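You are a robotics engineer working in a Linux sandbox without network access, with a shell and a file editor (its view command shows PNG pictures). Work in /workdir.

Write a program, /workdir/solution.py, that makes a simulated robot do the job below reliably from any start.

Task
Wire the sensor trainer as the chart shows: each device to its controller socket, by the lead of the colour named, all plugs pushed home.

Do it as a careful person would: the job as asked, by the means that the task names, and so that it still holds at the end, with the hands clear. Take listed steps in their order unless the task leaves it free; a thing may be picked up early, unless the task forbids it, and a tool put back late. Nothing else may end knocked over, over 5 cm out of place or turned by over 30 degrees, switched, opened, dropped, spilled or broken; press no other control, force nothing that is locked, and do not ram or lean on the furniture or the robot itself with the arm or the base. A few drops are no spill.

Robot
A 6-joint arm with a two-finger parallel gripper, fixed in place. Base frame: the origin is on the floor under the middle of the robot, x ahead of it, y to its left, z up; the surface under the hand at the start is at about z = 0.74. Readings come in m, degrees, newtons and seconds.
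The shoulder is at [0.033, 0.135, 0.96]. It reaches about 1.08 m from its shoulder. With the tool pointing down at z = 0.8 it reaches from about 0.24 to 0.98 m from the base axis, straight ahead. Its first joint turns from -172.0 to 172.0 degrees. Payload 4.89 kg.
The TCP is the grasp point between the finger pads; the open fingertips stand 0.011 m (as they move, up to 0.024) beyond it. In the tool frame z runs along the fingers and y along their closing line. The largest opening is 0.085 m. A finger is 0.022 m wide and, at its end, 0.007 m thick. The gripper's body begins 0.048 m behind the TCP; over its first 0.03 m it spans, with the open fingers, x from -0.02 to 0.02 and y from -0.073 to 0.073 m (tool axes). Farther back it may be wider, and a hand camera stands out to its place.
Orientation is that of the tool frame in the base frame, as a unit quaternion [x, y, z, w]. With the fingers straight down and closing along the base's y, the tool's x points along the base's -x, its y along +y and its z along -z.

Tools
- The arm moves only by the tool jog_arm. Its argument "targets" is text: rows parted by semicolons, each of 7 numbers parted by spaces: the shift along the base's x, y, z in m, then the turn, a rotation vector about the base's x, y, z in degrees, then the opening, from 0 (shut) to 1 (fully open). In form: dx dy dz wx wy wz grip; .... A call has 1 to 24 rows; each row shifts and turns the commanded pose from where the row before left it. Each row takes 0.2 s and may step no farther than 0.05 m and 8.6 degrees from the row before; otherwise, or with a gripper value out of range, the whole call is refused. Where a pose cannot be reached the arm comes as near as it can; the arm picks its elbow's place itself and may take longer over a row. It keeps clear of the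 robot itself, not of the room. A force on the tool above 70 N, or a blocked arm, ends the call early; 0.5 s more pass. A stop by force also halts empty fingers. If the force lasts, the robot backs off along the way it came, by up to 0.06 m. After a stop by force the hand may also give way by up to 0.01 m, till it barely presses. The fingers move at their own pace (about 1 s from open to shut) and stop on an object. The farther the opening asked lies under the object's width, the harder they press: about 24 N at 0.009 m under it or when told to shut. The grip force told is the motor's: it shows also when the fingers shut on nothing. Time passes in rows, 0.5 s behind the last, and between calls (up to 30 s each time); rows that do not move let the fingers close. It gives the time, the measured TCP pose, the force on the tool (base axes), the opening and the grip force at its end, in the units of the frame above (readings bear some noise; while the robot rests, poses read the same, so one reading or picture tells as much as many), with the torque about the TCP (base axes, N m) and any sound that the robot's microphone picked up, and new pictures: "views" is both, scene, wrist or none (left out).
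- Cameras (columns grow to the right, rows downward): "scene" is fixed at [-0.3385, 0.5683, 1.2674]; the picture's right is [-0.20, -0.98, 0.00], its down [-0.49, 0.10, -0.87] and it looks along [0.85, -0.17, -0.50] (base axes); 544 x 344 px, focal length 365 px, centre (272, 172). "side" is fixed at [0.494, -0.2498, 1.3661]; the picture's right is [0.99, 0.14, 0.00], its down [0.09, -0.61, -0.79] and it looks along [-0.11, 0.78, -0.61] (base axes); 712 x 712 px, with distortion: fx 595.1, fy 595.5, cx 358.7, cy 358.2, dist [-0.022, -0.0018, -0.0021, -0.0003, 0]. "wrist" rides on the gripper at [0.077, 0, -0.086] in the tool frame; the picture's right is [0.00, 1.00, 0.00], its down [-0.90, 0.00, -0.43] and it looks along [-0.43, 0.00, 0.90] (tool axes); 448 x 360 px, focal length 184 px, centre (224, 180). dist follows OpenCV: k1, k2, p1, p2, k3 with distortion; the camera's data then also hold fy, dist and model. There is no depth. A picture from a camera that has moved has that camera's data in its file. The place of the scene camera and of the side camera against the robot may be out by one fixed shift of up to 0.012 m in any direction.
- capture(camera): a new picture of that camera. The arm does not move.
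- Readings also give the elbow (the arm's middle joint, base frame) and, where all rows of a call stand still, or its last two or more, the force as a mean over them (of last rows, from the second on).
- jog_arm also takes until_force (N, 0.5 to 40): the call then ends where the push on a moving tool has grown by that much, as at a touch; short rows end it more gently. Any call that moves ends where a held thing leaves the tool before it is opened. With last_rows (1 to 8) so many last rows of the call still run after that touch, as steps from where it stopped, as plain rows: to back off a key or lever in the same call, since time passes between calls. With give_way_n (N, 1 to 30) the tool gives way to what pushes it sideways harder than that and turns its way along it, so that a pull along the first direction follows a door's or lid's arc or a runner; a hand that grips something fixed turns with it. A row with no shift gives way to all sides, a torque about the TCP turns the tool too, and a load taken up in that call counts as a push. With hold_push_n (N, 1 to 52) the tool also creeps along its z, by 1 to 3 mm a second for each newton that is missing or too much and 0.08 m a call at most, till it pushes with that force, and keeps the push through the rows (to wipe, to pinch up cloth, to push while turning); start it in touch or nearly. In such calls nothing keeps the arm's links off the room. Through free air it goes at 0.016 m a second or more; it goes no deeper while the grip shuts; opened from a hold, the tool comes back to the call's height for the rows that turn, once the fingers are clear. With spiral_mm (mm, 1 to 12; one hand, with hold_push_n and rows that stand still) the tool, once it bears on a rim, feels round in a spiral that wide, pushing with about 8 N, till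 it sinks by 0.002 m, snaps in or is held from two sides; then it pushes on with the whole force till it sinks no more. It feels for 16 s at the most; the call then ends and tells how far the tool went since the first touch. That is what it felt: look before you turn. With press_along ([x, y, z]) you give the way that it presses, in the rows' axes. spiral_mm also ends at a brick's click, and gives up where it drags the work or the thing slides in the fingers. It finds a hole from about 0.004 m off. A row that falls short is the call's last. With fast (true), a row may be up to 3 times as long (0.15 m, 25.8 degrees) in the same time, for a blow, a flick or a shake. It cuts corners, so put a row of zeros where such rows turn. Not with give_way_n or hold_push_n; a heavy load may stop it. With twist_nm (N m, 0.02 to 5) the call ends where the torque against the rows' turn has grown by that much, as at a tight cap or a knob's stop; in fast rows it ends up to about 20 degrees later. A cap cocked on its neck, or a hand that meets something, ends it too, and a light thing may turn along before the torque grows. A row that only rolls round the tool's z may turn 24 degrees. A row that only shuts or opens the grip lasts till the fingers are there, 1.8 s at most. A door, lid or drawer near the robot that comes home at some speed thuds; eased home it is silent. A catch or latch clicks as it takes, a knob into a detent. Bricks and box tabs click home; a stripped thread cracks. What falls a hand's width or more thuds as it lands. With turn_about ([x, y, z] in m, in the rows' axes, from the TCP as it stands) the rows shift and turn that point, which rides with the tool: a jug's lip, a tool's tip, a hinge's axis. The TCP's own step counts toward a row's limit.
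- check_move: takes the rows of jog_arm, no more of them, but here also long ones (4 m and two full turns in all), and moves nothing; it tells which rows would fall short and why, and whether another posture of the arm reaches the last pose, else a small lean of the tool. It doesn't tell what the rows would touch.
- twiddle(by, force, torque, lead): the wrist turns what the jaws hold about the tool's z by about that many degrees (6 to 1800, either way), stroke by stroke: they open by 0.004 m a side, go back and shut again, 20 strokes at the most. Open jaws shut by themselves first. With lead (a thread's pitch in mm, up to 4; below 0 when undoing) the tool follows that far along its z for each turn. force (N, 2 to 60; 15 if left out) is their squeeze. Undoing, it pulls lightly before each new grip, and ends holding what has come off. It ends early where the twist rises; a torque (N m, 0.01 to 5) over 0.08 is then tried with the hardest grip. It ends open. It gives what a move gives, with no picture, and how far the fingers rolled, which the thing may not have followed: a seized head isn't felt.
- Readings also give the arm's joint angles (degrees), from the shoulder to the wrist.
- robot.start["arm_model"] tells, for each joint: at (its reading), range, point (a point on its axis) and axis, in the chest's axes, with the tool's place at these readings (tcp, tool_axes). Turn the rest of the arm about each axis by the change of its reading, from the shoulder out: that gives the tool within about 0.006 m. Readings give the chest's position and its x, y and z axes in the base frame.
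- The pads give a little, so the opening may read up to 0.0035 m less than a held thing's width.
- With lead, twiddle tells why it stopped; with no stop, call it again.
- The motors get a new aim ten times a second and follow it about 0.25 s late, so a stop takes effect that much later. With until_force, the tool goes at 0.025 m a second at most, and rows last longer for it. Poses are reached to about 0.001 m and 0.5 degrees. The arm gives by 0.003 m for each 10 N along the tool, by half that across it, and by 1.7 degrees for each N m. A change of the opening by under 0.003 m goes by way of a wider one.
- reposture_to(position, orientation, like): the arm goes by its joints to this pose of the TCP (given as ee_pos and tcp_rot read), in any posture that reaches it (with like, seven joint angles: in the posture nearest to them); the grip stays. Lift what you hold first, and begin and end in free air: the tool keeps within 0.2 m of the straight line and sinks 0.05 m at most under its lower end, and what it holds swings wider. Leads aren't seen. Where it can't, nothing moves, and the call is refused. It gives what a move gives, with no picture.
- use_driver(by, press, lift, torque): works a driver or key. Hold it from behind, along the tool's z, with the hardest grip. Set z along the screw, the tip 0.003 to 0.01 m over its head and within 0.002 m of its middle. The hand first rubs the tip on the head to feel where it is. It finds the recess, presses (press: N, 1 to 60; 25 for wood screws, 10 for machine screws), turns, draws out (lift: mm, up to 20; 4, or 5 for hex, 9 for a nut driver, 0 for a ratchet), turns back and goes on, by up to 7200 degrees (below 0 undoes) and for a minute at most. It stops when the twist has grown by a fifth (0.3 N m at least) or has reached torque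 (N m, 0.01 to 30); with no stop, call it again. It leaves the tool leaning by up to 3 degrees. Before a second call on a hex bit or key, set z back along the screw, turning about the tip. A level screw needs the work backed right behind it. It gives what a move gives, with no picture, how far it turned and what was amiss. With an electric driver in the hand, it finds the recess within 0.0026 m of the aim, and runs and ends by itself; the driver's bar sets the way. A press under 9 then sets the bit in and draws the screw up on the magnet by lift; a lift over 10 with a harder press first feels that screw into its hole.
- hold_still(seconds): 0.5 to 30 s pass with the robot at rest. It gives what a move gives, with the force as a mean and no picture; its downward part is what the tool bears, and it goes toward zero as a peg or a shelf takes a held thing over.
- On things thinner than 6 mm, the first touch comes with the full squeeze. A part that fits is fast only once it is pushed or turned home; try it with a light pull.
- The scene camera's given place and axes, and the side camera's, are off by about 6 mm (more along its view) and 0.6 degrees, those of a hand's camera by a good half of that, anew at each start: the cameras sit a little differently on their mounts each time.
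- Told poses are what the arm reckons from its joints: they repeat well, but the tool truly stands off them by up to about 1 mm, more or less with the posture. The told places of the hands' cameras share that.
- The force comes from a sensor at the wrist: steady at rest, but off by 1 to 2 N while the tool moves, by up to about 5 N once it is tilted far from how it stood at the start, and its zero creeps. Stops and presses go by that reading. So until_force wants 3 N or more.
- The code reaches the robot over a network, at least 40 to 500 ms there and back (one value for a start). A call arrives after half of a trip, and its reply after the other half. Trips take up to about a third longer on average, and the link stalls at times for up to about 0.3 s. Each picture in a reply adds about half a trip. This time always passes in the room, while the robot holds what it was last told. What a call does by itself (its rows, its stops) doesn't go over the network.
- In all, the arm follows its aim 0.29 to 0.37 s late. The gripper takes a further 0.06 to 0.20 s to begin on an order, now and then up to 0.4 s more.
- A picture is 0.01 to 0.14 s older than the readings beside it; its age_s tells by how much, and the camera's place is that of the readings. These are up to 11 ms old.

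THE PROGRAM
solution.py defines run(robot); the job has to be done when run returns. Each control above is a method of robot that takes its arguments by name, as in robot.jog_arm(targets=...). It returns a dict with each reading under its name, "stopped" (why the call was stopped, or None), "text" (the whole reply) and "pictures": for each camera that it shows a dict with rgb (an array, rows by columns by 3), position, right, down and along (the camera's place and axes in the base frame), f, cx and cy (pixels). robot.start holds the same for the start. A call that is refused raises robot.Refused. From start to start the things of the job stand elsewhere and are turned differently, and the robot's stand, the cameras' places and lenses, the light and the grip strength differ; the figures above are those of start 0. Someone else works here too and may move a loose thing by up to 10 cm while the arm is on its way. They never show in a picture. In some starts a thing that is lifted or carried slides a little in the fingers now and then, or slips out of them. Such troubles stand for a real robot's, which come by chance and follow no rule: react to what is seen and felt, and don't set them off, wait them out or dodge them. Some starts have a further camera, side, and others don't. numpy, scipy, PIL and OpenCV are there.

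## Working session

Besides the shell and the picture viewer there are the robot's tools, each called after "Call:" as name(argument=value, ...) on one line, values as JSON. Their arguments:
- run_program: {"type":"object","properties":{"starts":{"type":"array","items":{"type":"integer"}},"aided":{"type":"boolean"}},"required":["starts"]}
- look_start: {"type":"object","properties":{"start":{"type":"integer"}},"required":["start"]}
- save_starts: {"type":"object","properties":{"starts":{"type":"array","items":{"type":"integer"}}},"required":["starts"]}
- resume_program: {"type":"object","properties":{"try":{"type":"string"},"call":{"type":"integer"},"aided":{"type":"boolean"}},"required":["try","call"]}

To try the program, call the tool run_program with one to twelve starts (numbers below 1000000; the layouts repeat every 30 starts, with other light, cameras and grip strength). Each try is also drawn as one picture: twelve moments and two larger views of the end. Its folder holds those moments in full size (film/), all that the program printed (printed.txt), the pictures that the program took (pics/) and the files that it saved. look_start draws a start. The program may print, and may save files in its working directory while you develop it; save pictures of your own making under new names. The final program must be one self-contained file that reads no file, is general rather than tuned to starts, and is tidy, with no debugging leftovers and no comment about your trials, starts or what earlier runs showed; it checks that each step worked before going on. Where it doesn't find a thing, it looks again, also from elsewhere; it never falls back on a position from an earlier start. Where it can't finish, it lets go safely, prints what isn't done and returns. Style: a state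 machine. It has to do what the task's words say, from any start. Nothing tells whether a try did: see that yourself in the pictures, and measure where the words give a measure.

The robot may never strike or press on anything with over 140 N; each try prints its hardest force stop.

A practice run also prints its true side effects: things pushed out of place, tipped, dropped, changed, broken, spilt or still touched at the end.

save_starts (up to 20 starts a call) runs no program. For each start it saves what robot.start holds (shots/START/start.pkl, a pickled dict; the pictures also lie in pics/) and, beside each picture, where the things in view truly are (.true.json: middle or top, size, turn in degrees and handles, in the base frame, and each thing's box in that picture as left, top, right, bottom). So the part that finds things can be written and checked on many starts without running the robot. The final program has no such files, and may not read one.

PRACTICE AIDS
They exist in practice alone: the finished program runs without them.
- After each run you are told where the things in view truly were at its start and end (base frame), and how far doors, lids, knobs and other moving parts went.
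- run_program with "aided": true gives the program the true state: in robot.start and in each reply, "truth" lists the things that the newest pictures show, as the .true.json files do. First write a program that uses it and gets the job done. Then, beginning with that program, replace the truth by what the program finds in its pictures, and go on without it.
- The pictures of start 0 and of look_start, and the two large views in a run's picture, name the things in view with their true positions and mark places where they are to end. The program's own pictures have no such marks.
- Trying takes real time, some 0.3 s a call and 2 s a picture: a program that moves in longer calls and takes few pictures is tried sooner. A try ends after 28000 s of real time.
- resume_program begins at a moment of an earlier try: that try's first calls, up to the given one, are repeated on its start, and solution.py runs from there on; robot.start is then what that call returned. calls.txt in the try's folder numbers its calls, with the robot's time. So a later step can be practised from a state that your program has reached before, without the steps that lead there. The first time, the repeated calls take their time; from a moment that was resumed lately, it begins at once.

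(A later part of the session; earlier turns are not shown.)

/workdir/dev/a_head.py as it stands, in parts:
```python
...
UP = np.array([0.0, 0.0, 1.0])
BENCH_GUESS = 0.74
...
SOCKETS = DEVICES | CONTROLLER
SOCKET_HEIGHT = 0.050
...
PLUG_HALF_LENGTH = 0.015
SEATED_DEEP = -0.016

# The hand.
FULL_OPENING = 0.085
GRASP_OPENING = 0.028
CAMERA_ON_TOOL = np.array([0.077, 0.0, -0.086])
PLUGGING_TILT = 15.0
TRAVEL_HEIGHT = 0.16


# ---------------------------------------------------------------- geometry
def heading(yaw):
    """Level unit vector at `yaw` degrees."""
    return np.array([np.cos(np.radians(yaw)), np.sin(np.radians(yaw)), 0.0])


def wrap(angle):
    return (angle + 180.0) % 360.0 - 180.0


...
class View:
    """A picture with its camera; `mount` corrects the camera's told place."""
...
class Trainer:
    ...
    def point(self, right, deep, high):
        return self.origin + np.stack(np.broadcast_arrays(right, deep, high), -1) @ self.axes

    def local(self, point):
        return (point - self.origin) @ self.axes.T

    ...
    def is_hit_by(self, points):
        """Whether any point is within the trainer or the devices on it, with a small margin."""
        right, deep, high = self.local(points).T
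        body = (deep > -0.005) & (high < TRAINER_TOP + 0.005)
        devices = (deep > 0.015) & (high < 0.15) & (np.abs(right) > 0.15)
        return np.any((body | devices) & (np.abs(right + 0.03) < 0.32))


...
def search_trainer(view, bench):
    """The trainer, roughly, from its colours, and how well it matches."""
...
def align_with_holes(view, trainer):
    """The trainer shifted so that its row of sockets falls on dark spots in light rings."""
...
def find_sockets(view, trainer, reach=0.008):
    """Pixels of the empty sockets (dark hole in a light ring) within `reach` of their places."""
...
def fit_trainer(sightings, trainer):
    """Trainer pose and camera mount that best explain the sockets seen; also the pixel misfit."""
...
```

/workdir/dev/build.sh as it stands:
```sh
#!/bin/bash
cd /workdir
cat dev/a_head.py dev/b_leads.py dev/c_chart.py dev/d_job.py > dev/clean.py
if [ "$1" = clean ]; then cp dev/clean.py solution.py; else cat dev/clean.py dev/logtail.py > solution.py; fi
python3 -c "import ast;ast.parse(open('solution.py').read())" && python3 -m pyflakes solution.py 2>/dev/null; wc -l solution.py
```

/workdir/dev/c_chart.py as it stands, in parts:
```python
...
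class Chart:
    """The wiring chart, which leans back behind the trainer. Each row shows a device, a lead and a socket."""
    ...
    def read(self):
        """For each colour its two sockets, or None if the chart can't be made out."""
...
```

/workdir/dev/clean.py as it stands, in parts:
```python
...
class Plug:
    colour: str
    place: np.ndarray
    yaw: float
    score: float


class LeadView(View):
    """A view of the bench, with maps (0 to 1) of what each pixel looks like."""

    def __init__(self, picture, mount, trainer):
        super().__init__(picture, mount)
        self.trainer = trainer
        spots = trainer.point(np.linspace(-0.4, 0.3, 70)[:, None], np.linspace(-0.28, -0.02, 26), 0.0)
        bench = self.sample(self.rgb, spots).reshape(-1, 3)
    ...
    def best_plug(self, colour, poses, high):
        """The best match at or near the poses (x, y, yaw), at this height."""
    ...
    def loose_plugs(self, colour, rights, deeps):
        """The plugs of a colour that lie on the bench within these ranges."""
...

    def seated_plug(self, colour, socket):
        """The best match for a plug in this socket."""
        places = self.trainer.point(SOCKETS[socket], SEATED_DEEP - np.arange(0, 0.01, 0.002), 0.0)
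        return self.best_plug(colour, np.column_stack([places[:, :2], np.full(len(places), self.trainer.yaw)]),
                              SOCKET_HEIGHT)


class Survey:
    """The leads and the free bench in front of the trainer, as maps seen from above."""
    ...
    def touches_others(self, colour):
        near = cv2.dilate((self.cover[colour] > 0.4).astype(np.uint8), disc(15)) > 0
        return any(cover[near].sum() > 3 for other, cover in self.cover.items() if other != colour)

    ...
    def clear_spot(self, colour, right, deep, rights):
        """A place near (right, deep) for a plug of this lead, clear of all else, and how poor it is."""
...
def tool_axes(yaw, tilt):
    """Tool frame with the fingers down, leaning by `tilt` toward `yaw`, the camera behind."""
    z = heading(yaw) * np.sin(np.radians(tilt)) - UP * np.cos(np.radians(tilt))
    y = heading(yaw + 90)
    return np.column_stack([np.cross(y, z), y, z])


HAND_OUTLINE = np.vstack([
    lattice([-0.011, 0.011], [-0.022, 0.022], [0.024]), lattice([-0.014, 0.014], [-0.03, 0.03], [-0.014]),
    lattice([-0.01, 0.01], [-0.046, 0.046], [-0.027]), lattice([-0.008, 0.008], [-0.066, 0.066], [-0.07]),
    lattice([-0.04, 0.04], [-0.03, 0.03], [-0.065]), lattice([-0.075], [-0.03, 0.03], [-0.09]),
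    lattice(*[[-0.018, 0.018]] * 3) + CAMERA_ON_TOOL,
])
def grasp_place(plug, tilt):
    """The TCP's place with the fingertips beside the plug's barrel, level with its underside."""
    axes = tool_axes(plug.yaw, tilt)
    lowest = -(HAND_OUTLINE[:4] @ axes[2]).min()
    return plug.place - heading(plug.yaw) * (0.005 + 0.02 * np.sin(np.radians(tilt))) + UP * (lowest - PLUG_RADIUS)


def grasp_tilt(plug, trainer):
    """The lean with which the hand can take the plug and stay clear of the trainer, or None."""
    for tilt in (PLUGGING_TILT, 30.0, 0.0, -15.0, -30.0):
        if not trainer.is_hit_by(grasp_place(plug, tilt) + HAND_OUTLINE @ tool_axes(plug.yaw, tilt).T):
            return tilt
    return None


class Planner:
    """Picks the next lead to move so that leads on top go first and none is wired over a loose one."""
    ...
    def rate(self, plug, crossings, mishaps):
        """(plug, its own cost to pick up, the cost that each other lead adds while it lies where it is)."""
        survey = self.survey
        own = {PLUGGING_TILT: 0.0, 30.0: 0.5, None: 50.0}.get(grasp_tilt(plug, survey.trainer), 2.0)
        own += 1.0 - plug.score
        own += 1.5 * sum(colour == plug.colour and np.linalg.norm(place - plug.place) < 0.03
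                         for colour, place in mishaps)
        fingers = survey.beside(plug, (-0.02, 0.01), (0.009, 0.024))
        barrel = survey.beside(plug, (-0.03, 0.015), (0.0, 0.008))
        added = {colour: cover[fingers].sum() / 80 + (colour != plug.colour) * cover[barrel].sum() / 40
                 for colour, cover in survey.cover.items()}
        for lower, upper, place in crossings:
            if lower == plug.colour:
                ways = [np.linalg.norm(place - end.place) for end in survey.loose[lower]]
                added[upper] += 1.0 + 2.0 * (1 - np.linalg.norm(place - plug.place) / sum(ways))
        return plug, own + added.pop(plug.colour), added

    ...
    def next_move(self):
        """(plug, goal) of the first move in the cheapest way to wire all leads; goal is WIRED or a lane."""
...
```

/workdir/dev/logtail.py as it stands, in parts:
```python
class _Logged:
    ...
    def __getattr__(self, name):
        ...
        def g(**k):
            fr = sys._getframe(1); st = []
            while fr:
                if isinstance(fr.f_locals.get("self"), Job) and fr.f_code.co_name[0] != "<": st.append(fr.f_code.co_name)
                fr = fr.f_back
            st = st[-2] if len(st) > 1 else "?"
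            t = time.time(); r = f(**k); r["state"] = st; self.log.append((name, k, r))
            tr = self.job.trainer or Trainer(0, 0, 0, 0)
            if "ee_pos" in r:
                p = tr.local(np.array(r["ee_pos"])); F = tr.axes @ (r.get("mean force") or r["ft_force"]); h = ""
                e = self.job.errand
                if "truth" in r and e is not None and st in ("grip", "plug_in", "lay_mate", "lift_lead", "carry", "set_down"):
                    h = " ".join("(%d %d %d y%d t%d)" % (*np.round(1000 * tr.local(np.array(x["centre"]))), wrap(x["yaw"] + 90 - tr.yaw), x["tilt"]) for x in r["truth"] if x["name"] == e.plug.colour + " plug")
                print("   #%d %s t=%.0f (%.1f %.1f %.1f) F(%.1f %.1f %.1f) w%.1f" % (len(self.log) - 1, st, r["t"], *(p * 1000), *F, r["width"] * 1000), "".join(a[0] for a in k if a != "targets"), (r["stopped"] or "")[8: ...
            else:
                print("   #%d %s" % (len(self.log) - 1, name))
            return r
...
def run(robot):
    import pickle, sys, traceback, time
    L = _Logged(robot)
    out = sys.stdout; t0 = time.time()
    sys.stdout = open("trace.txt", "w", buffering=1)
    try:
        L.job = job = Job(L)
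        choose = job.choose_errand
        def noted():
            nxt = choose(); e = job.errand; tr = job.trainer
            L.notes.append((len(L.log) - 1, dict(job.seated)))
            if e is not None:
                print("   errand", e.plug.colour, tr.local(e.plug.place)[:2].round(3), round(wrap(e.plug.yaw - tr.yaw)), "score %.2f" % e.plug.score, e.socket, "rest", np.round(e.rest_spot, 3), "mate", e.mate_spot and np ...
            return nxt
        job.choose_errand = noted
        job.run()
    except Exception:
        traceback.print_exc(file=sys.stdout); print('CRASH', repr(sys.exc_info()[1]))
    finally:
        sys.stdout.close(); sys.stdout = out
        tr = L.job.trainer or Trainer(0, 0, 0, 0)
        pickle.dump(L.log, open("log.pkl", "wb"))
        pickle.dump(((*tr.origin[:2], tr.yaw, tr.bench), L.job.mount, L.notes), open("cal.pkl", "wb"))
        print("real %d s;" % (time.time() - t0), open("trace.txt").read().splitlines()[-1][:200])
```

```bash
cd /workdir && cp dev/d_job.py tmp/d_job_v1.py && cat > dev/d_job.py <<'E'


# ---------------------------------------------------------------- moving the arm

class Arm:
    """Moves the hand through poses and keeps track of the commanded one."""

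    MOST_ROWS, MOST_ROW_TURN, MOST_WRIST_TURN = 24, 8.4, 168.0

    def __init__(self, robot):
        self.robot = robot
        self.reading = robot.start
        self.opening = min(self.reading["width"], FULL_OPENING)
        self.place, self.axes = self.tcp, self.measured_axes
        self.sounds = ""
        model = robot.start["arm_model"]
        self.pivot = np.array(model["point"][0])
        self.side_offset = (model["tcp"] - self.pivot) @ model["axis"][1]

    @property
    def tcp(self):
        return np.array(self.reading["ee_pos"])

    @property
    def measured_axes(self):
        return Rotation.from_quat(self.reading["tcp_rot"]).as_matrix()

    @property
    def holds_plug(self):
        return self.opening == 0 and self.reading["width"] > 0.011

    @property
    def holds_plug_alone(self):
        return self.holds_plug and self.reading["width"] < 0.0163

    @property
    def angles(self):
        """Commanded yaw and tilt."""
        yaw = np.degrees(np.arctan2(-self.axes[0, 1], self.axes[1, 1]))
        return yaw, np.degrees(np.arctan2(self.axes[:, 2] @ heading(yaw), -self.axes[2, 2]))

    def neutral_yaw(self, place):
        """The yaw at which the last joint is in the middle of its range."""
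        x, y, _ = place - self.pivot
        return np.degrees(np.arctan2(y, x) - np.arcsin(min(self.side_offset / np.hypot(x, y), 1.0)))

    def turn_between(self, place, yaw, goal, goal_yaw):
        """The turn from one pose's yaw to another's, the way round and as far as the last joint allows."""
        start, end = self.neutral_yaw(place), self.neutral_yaw(goal)
        return end + np.clip(wrap(goal_yaw - end), -self.MOST_WRIST_TURN, self.MOST_WRIST_TURN) - (
            start + wrap(yaw - start))

    def is_near(self, place, yaw):
        return (np.linalg.norm(place - self.place) < 0.04
                and abs(self.turn_between(self.place, self.angles[0], place, yaw)) < 25)

    def rows_through(self, poses, step):
        """Rows of short steps through the poses, each a place or (place, yaw, tilt)."""
        rows = []
        for pose in poses:
            start, angles = self.place, np.array(self.angles)
            goal, yaw, tilt = pose if isinstance(pose, tuple) else (pose, *angles)
            change = np.array([self.turn_between(start, angles[0], goal, yaw), tilt - angles[1]])
            parts = int(max(np.linalg.norm(goal - start) / step, np.linalg.norm(change) / 8.0)) + 1
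            for part in np.arange(1, parts + 1) / parts:
                place, axes = start + part * (goal - start), tool_axes(*(angles + part * change))
                turn = Rotation.from_matrix(axes @ self.axes.T).as_rotvec(degrees=True)
                pieces = int(np.linalg.norm(turn) / self.MOST_ROW_TURN) + 1
                rows += [np.concatenate([place - self.place, turn]) / pieces] * pieces
                self.place, self.axes = place, axes
        return rows

    def move(self, *poses, opening=None, step=0.045, rest=0, look=False, **options):
        """Go through the poses, then stand still for `rest` rows. True if the arm got there unhindered."""
        if opening is not None:
            self.opening = opening
        rows = [" ".join(f"{value:.6f}" for value in (*row, self.opening / FULL_OPENING))
                for row in self.rows_through(poses, step) + [np.zeros(6)] * rest]
        while rows:
            targets, rows = ";".join(rows[:self.MOST_ROWS]), rows[self.MOST_ROWS:]
            if look and not rows:
                options["views"] = "wrist"
            self.reading = self.robot.jog_arm(targets=targets, **options)
            self.sounds += str(self.reading.get("heard", ""))
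            if self.reading["stopped"] or "out of reach" in self.reading["text"]:
                self.catch_up()
                return False
        if "hold_push_n" in options or np.linalg.norm(self.tcp - self.place) > 0.004:
            self.catch_up()
        return True

    def catch_up(self):
        """Take the measured pose for the commanded one."""
        self.place = self.tcp
        if Rotation.from_matrix(self.axes @ self.measured_axes.T).magnitude() > 0.015:
            self.axes = self.measured_axes

    def picture(self, *poses):
        """A picture from the hand's camera at the end of the poses."""
        self.move(*poses, rest=1, look=True)
        return (self.reading["pictures"] or self.robot.capture(camera="wrist")["pictures"])["wrist"]


# ---------------------------------------------------------------- the job

@dataclass
class Errand:
    """What is to be done with one plug."""
    plug: Plug
    socket: str                 # the socket that it goes into, or None
    rest_spot: tuple = None     # (right, deep) where it is laid down if it goes into no socket
    mate_spot: tuple = None     # where the lead's other plug is to lie, if the whole lead is lifted
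    tilt: float = PLUGGING_TILT
    drop: float = 0.0           # from the TCP down to the plug's axis while it is held


class Job:
    """The state machine. Each state is a method that returns the next one, or None at the end."""

    MOST_ERRANDS = 50
    SNAG_FORCE, PLUGGING_FORCE = 6.0, 16.0
    CHART_VIEWS = ((0.0, -0.13, 0.25), (0.0, -0.07, 0.27), (-0.1, -0.1, 0.26), (0.1, -0.1, 0.26), (0.0, -0.2, 0.3))

    def __init__(self, robot):
        self.robot = robot
        self.arm = Arm(robot)
        self.trainer = self.survey = self.errand = None
        self.mount = np.zeros(6)
        self.chart = {}             # colour: its two sockets
        self.seated = {}            # socket: colour
        self.tugged = False         # whether a seated plug may have been pulled at
        self.mishaps = []           # each plug that gave trouble, where it lay then
        self.times_parked = Counter()
        self.tries = Counter()

    def run(self):
        state = self.find_trainer
        while state is not None:
            try:
                state = state()
            except self.robot.Refused as refusal:
                print("Refused:", refusal)
                self.arm.catch_up()
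                state = None if state == self.give_up else self.give_up

    # Helpers

    def again(self, what, limit):
        """Counts one more try at something; False once the limit is used up."""
        self.tries[what] += 1
        return self.tries[what] <= limit

    def camera_pose(self, right, deep, high, turn=0.0, tilt=0.0):
        """The hand's pose that puts its camera at this place."""
        yaw = self.trainer.yaw + turn
        return self.trainer.point(right, deep, high) - tool_axes(yaw, tilt) @ CAMERA_ON_TOOL, yaw, tilt

    def lead_view(self, *poses):
        return LeadView(self.arm.picture(*poses), self.mount, self.trainer)

    def raised(self, place, high=TRAVEL_HEIGHT):
        """The place, lifted to at least this height above the bench."""
        return place + UP * max(self.trainer.bench + high - place[2], 0.0)

    def let_go(self):
        self.arm.move(opening=GRASP_OPENING, rest=1)
        self.arm.move(self.arm.place + UP * 0.04, self.raised(self.arm.place))

    def mishap(self, what):
        print(f"The {self.errand.plug.colour} plug {what}.")
        self.mishaps.append(self.errand.plug)

    def spot_by(self, colour, socket):
        """A clear spot in front of one of a lead's sockets, on its own side of the other, and how poor it is."""
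        own, other = (SOCKETS[name] for name in sorted(self.chart[colour], key=lambda name: name != socket))
        side = np.sign(own - other)
        return self.survey.clear_spot(colour, own, -0.10, sorted((other + side * 0.05, other + side * 0.28)))

    def wiring_errand(self, plug):
        """Lift the lead by this plug and lay the other one down by the socket that has more room."""
        near, far = sorted(self.chart[plug.colour], key=lambda name: self.spot_by(plug.colour, name)[1])
        return Errand(plug, far, self.spot_by(plug.colour, far)[0], self.spot_by(plug.colour, near)[0])

    def parking_errand(self, plug, lane):
        """Lift the lead by this plug and lay it down in a narrow loop, out of the way."""
        self.times_parked[plug.colour] += 1
        spots = [self.survey.clear_spot(plug.colour, lane + side * 0.03, -0.07,
                                        sorted((lane + side * 0.02, lane + side * 0.05)))[0]
                 for side in ((-1, 1) if lane < 0 else (1, -1))]
        return Errand(plug, None, *spots)

    def grip_seated(self, plug):
        """Close the fingers on a plug that stands in its socket; True if they hold it."""
        arm = self.arm
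        low = grasp_place(plug, PLUGGING_TILT) + UP * 0.001
        arm.move((self.raised(low), self.trainer.yaw, PLUGGING_TILT), low + UP * 0.035, opening=GRASP_OPENING)
        if arm.move(low, step=0.005, until_force=5):
            arm.move(opening=0.0, rest=1)
        return arm.holds_plug_alone

    def push_in(self, **search):
        self.arm.move(rest=4, hold_push_n=self.PLUGGING_FORCE, press_along=self.trainer.inward.tolist(), **search)

    # States: getting to know the place

    def find_trainer(self):
        """A rough place from the fixed camera, or failing that from a look around with the hand's camera."""
        first = not self.tries["find trainer"]
        if not self.again("find trainer", 4):
            return self.give_up
        start = self.robot.start
        self.arm.move(self.arm.place + UP * max(start["ee_pos"][2] - self.arm.place[2], 0.0))
        picture = (start if first else self.robot.capture(camera="scene"))["pictures"]["scene"]
        self.trainer, score = search_trainer(View(picture), BENCH_GUESS)
        if score < 0.5 or not first:
            for yaw in (-50.0, 0.0, 50.0):
                place = heading(yaw) * 0.45 + UP * start["ee_pos"][2]
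                trainer, match = search_trainer(View(self.arm.picture((place, yaw, 25.0))), BENCH_GUESS)
                if match > score:
                    self.trainer, score = trainer, match
        return self.measure_trainer if score > 0.45 else self.find_trainer

    def measure_trainer(self):
        """The exact place, and the hand camera's mount, from the sockets seen from four sides."""
        back = 0.03 * (self.tries["find trainer"] - 1)
        picture = self.arm.picture(self.camera_pose(-0.03, -0.23 - back, 0.27 + back, tilt=30))
        trainer = align_with_holes(View(picture), search_trainer(View(picture), BENCH_GUESS)[0])
        sightings = [(picture, find_sockets(View(picture), trainer))]
        if len(sightings[0][1]) < 7:
            return self.find_trainer
        self.trainer, self.mount, misfit = fit_trainer(sightings, trainer)
        for pose in ((-0.16, -0.14, 0.17, -30, 30), (0.10, -0.14, 0.17, 30, 30), (0.0, -0.12, 0.24, 0, 0)):
            picture = self.arm.picture(self.camera_pose(*pose))
            found = find_sockets(View(picture, self.mount), self.trainer)
            if found:
                sightings.append((picture, found))
                self.trainer, self.mount, misfit = fit_trainer(sightings, self.trainer)
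        if sum(len(found) for _, found in sightings) < 20 or misfit > 0.5:
            return self.find_trainer
        return self.read_chart

    def read_chart(self):
        """Read the chart, from one place after another until it is clear."""
        for place in self.CHART_VIEWS:
            view = View(self.arm.picture(self.camera_pose(*place, tilt=55)), self.mount)
            self.chart = Chart(view, self.trainer).read()
            if self.chart:
                for colour, (device, terminal) in self.chart.items():
                    print(f"Chart: {device} to {terminal} by the {colour} lead.")
                return self.look_over_bench
        return self.give_up

    def look_over_bench(self):
        """Map the leads; after a look that missed a plug, from other places."""
        if self.tugged or len(self.seated) == 2 * len(self.chart):
            return self.inspect_sockets
        shift = (0.0, 0.05, -0.05, 0.09)[self.tries["missing plug"] % 4]
        rights = [-0.33 + shift, -0.06 + shift, 0.21 + shift]
        if self.trainer.local(self.arm.place)[0] > rights[1]:
            rights.reverse()
        self.arm.opening = GRASP_OPENING
        views = [self.lead_view(self.camera_pose(right, -0.165 - abs(shift) / 2, 0.32 + abs(shift) / 2, tilt=-5))
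                 for right in rights]
        self.survey = Survey(views, self.trainer, self.seated)
        return self.choose_errand

    def choose_errand(self):
        """Finish a lead that is half wired; else lift the lead that the planner names."""
        if not self.again("errand", self.MOST_ERRANDS):
            return self.give_up
        for colour, sockets in self.chart.items():
            if sum(name in self.seated for name in sockets) == 1:
                return self.choose_for_half_wired(colour, *sorted(sockets, key=lambda name: name in self.seated))
        planner = Planner(self.survey, self.chart, self.seated, self.mishaps, self.times_parked)
        if not planner.leads:
            return self.look_over_bench if self.again("missing plug", 8) else self.give_up
        plug, goal = planner.next_move()
        self.errand = self.wiring_errand(plug) if goal == Planner.WIRED else self.parking_errand(plug, goal)
        print(f"Lifting the {plug.colour} lead to {self.errand.socket or 'lay it aside'}.")
        return self.pick_up

    def choose_for_half_wired(self, colour, empty, filled):
        """Take the loose plug; if it is not to be had, start the lead afresh from its seated one."""
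        for plug in self.survey.loose[colour]:
            if grasp_tilt(plug, self.trainer) is not None and plug.count_in(self.mishaps) < 2:
                self.errand = Errand(plug, empty, self.spot_by(colour, empty)[0])
                return self.pick_up
        if self.again(("loose plug", colour), 1):
            self.tries["missing plug"] += 1
            self.tugged = True
            return self.look_over_bench
        del self.tries["loose plug", colour]
        self.mishaps = [plug for plug in self.mishaps if plug.colour != colour]
        place = self.trainer.point(SOCKETS[filled], SEATED_DEEP, SOCKET_HEIGHT)
        self.errand = self.wiring_errand(Plug(colour, place, self.trainer.yaw, 1.0))
        print(f"Unplugging the {colour} lead to lay it out anew.")
        return self.unplug

    # States: handling a plug

    def pick_up(self):
        """Go over the plug and look at it from close by, until it is where it was thought to be."""
        arm, errand, plug = self.arm, self.errand, self.errand.plug
        for look in range(4):
            errand.tilt = grasp_tilt(plug, self.trainer)
            if errand.tilt is None:
                break
            above = grasp_place(plug, errand.tilt) + UP * 0.055
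            poses = [(above, plug.yaw, errand.tilt)]
            if not arm.is_near(above, plug.yaw):
                poses[:0] = self.raised(arm.place), (self.raised(above), plug.yaw, errand.tilt)
            elif look and plug.is_like(errand.plug):
                errand.plug = plug
                return self.grip
            errand.plug = plug
            plug = self.lead_view(*poses).plug_near(plug)
            if plug is None:
                break
        self.mishap("is not where it seemed to be, or out of reach")
        arm.move(self.raised(arm.place))
        return self.look_over_bench

    def grip(self):
        """Feel for the bench beside the plug and close the fingers on it."""
        arm, errand = self.arm, self.errand
        low = grasp_place(errand.plug, errand.tilt)
        arm.move((low + UP * 0.03, errand.plug.yaw, errand.tilt), step=0.015)
        if arm.move(low + UP * 0.008, step=0.005, until_force=5):
            arm.move(low - UP * 0.005, step=0.002, until_force=4)
        too_high = arm.tcp[2] - low[2]
        if too_high < 0.0065:
            for lift in (0.0012, 0.003):
                arm.move(arm.place + UP * lift, opening=GRASP_OPENING)
                arm.move(opening=0.0, rest=1)
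                if arm.holds_plug_alone or not arm.holds_plug or too_high > 0.002:
                    break
        if not arm.holds_plug_alone:
            self.mishap("could not be gripped")
            self.let_go()
            return self.look_over_bench
        errand.drop = arm.tcp[2] - self.trainer.bench - LYING_HEIGHT
        if errand.tilt < PLUGGING_TILT:
            errand.socket = None
        return self.lift_lead if errand.mate_spot else self.carry

    def unplug(self):
        """Draw a seated plug out of its socket."""
        arm, trainer, errand = self.arm, self.trainer, self.errand
        if not self.grip_seated(errand.plug):
            self.tugged = True
            self.let_go()
            return self.look_over_bench
        errand.drop = arm.tcp[2] - errand.plug.place[2]
        arm.move(arm.place - trainer.inward * 0.04, step=0.005)
        if not arm.holds_plug:
            return self.recover
        self.seated = {name: colour for name, colour in self.seated.items() if colour != errand.plug.colour}
        return self.lift_lead

    def lift_lead(self):
        """Raise the plug until the whole lead hangs free."""
        arm, trainer, plug = self.arm, self.trainer, self.errand.plug
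        middle = self.survey.middle(plug.colour)
        ends = [other.place for other in self.survey.loose[plug.colour]] or [middle]
        mate = max(ends, key=lambda place: np.linalg.norm(place - plug.place))
        (right, deep, _), (mate_right, mate_deep, _) = trainer.local(np.array([middle, mate]))
        guard = {"until_force": self.SNAG_FORCE} if self.seated and self.survey.touches_others(plug.colour) else {}
        low = trainer.point(right, np.clip(deep + 0.04, -0.2, -0.08), 0.25)
        high = trainer.point(mate_right, np.clip(mate_deep, -0.17, -0.1), HANGING_HEIGHT)
        free = (arm.move(arm.place + UP * 0.07, (low, trainer.yaw, 30.0), step=0.025, **guard)
                and arm.move((high, trainer.yaw, 50.0), step=0.025, **guard))
        return self.lay_mate if free and arm.holds_plug else self.recover

    def lay_mate(self):
        """Lower the hanging plug onto its spot and tip it over so that it points at the trainer."""
        arm, trainer, errand = self.arm, self.trainer, self.errand
        right, deep = errand.mate_spot
        goal = SOCKETS[errand.socket] if errand.socket else errand.rest_spot[0]
        laid = (arm.move(trainer.point(right, deep + 0.04, HANGING_HEIGHT), step=0.03, rest=10)
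                and arm.move(trainer.point(right, deep + 0.06, 0.46),
                             (trainer.point(right, deep + 0.01, 0.41), trainer.yaw, 45.0),
                             (trainer.point(right, deep - 0.05, 0.33), trainer.yaw, 35.0),
                             (trainer.point((2 * right + goal) / 3, deep - 0.04, 0.22), trainer.yaw, 25.0),
                             (trainer.point(goal, -0.10, 0.12), trainer.yaw, max(errand.tilt, 0.0)), step=0.015))
        if not (laid and arm.holds_plug):
            return self.recover
        return self.plug_in if errand.socket else self.set_down

    def carry(self):
        """Take a plug, whose mate is in its socket, to the front of its own."""
        arm, trainer, errand = self.arm, self.trainer, self.errand
        goal = SOCKETS[errand.socket] if errand.socket else errand.rest_spot[0]
        right, deep, _ = trainer.local(arm.place)
        free = arm.move(arm.place + UP * 0.03, trainer.point(right, min(deep, -0.08), 0.09),
                        (trainer.point(goal, -0.08, 0.11), trainer.yaw, max(errand.tilt, 0.0)),
                        step=0.005, until_force=self.SNAG_FORCE)
        if not (free and arm.holds_plug):
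            return self.recover
        return self.plug_in if errand.socket else self.set_down

    def plug_in(self):
        """Touch the socket with the pin and push until it snaps; if it doesn't, feel for the hole."""
        arm, trainer, errand = self.arm, self.trainer, self.errand
        mouth = trainer.socket(errand.socket) + UP * errand.drop
        if not arm.move(mouth - trainer.inward * 0.06 + UP * 0.01, mouth - trainer.inward * 0.045, step=0.015, rest=2):
            return self.recover
        arm.sounds = ""
        for search in ({}, {"spiral_mm": 8}):
            if arm.holds_plug:
                arm.move(mouth - trainer.inward * 0.012, step=0.002, until_force=5)
            if not arm.holds_plug:
                return self.recover
            self.push_in(**search)
            if "snap" in arm.sounds:
                self.seated[errand.socket] = errand.plug.colour
                print(f"The {errand.plug.colour} plug is in {errand.socket}.")
                self.let_go()
                return self.look_over_bench
            arm.move(arm.place - trainer.inward * 0.015, mouth - trainer.inward * 0.045, step=0.005)
        self.mishap("did not go in")
        return self.set_down

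    def set_down(self):
        """Lay the held plug on its spot, pointing at the trainer."""
        arm, trainer, errand = self.arm, self.trainer, self.errand
        low = trainer.point(errand.rest_spot[0], errand.rest_spot[1] - 0.01, LYING_HEIGHT + errand.drop)
        while trainer.is_hit_by(low + HAND_OUTLINE @ tool_axes(trainer.yaw, errand.tilt).T):
            low = low - trainer.inward * 0.01
        if arm.holds_plug:
            arm.move((self.raised(low, 0.10), trainer.yaw, errand.tilt), low + UP * 0.03, step=0.015)
        if arm.holds_plug:
            arm.move(low - UP * 0.003, step=0.004, until_force=4)
        self.let_go()
        return self.look_over_bench

    def recover(self):
        """After a move with a plug in hand was stopped: put the plug back, unless it has slipped out."""
        self.arm.move(rest=3)
        self.tugged = bool(self.seated)
        if self.arm.holds_plug:
            self.mishap("met resistance on its way")
            right, deep, _ = self.trainer.local(self.errand.plug.place)
            self.errand.rest_spot = (right, np.clip(deep, -0.22, -0.07))
            return self.set_down
        print(f"The {self.errand.plug.colour} plug slipped out of the fingers.")
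        self.let_go()
        return self.look_over_bench

    # States: checking and ending

    def inspect_sockets(self):
        """Check by eye that the plugs are still in their sockets and that none stands out."""
        views = [self.lead_view(self.camera_pose(right, -0.09, 0.22, tilt=5)) for right in (0.17, -0.05, -0.25)]
        for socket, colour in list(self.seated.items()):
            plug = max((view.seated_plug(colour, socket) for view in views), key=lambda plug: plug.score)
            if plug.score < 0.3:
                print(f"The {colour} plug has come out of {socket}.")
                del self.seated[socket]
            elif self.trainer.local(plug.place)[1] < SEATED_DEEP - 0.002 and self.again(("press", socket), 2):
                self.errand = Errand(plug, socket)
                return self.press_home
        self.tugged = False
        return self.finish if len(self.seated) == 2 * len(self.chart) else self.look_over_bench

    def press_home(self):
        print(f"Pressing the plug in {self.errand.socket} home again.")
        if self.grip_seated(self.errand.plug):
            self.push_in()
        self.let_go()
        return self.inspect_sockets

    def finish(self):
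        self.arm.move(self.raised(self.arm.place - self.trainer.inward * 0.1, 0.25))
        print("All leads are wired as the chart shows.")
        return None

    def give_up(self):
        """Put down what is held, lift the hand clear and tell what is missing."""
        if self.arm.holds_plug and self.errand.rest_spot:
            self.set_down()
        self.arm.move(opening=GRASP_OPENING, rest=1)
        self.arm.move(self.arm.place + UP * 0.05)
        if self.chart:
            print("Not done:", ", ".join(f"the {colour} lead into {name}" for colour, names in self.chart.items()
                                         for name in names if name not in self.seated) or "the last check")
        else:
            print("Not done: no lead is wired, since the trainer or its chart could not be made out.")
        return None


def run(robot):
    Job(robot).run()
E
python3 - <<'E'
s=open('/workdir/dev/a_head.py').read()
s=s.replace('''SEATED_DEEP = -0.016
''','''LYING_HEIGHT = 0.0063
SEATED_DEEP = -0.0148
''').replace('''TRAVEL_HEIGHT = 0.16
''','''TRAVEL_HEIGHT = 0.16
HANGING_HEIGHT = 0.53
''')
open('/workdir/dev/a_head.py','w').write(s)
s=open('/workdir/dev/b_leads.py').read()
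s=s.replace('''    yaw: float
    score: float

''','''    yaw: float
    score: float

    def is_like(self, other):
        return np.linalg.norm(self.place - other.place) < 0.008 and abs(wrap(self.yaw - other.yaw)) < 15

    def count_in(self, plugs):
        """How many of the plugs are of this colour and at about this place."""
        return sum(other.colour == self.colour and np.linalg.norm(other.place - self.place) < 0.03 for other in plugs)

''',1)
s=s.replace('''        own += 1.5 * sum(colour == plug.colour and np.linalg.norm(place - plug.place) < 0.03
                         for colour, place in mishaps)
''','''        own += 1.5 * plug.count_in(mishaps)
''')
s=s.replace('''    def seated_plug(self, colour, socket):
        """The best match for a plug in this socket."""
        places = self.trainer.point(SOCKETS[socket], SEATED_DEEP - np.arange(0, 0.01, 0.002), 0.0)
        return self.best_plug(colour, np.column_stack([places[:, :2], np.full(len(places), self.trainer.yaw)]),
                              SOCKET_HEIGHT)
''','''    def plug_near(self, plug):
        """This view's sighting of a plug that was seen before, or None."""
        right, deep, _ = self.trainer.local(plug.place)
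        found = self.loose_plugs(plug.colour, (right - 0.03, right + 0.03), (deep - 0.03, min(deep + 0.03, -0.008)))
        return max(found, key=lambda other: other.score - 8 * np.linalg.norm(other.place - plug.place), default=None)

    def seated_plug(self, colour, socket):
        """The best match for a plug in this socket; it counts for less the farther aside it is seen."""
        places = self.trainer.point(SOCKETS[socket], SEATED_DEEP - np.arange(0, 0.01, 0.002), 0.0)
        plug = self.best_plug(colour, np.column_stack([places[:, :2], np.full(len(places), self.trainer.yaw)]),
                              SOCKET_HEIGHT)
        plug.score -= abs((plug.place - self.position) @ self.trainer.right)
        return plug
''')
open('/workdir/dev/b_leads.py','w').write(s)
s=open('/workdir/dev/logtail.py').read()
s=s.replace('''"lift_lead", "carry", "set_down")''','''"lift_lead", "carry", "set_down", "unplug", "press_home", "recover")''')
s=s.replace('''        job.choose_errand = noted
''','''        job.choose_errand = noted
        sp = LeadView.seated_plug
        def sp2(v, colour, socket):
            p = sp(v, colour, socket)
            if p.score > 0.75: print("    seated", socket, "%.2f %.1f" % (p.score, 1000 * job.trainer.local(p.place)[1]))
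            return p
        LeadView.seated_plug = sp2
''')
open('/workdir/dev/logtail.py','w').write(s)
E
dev/build.sh; awk 'length>120{print FILENAME": "FNR}' dev/clean.py
```

```text
1266 solution.py
```

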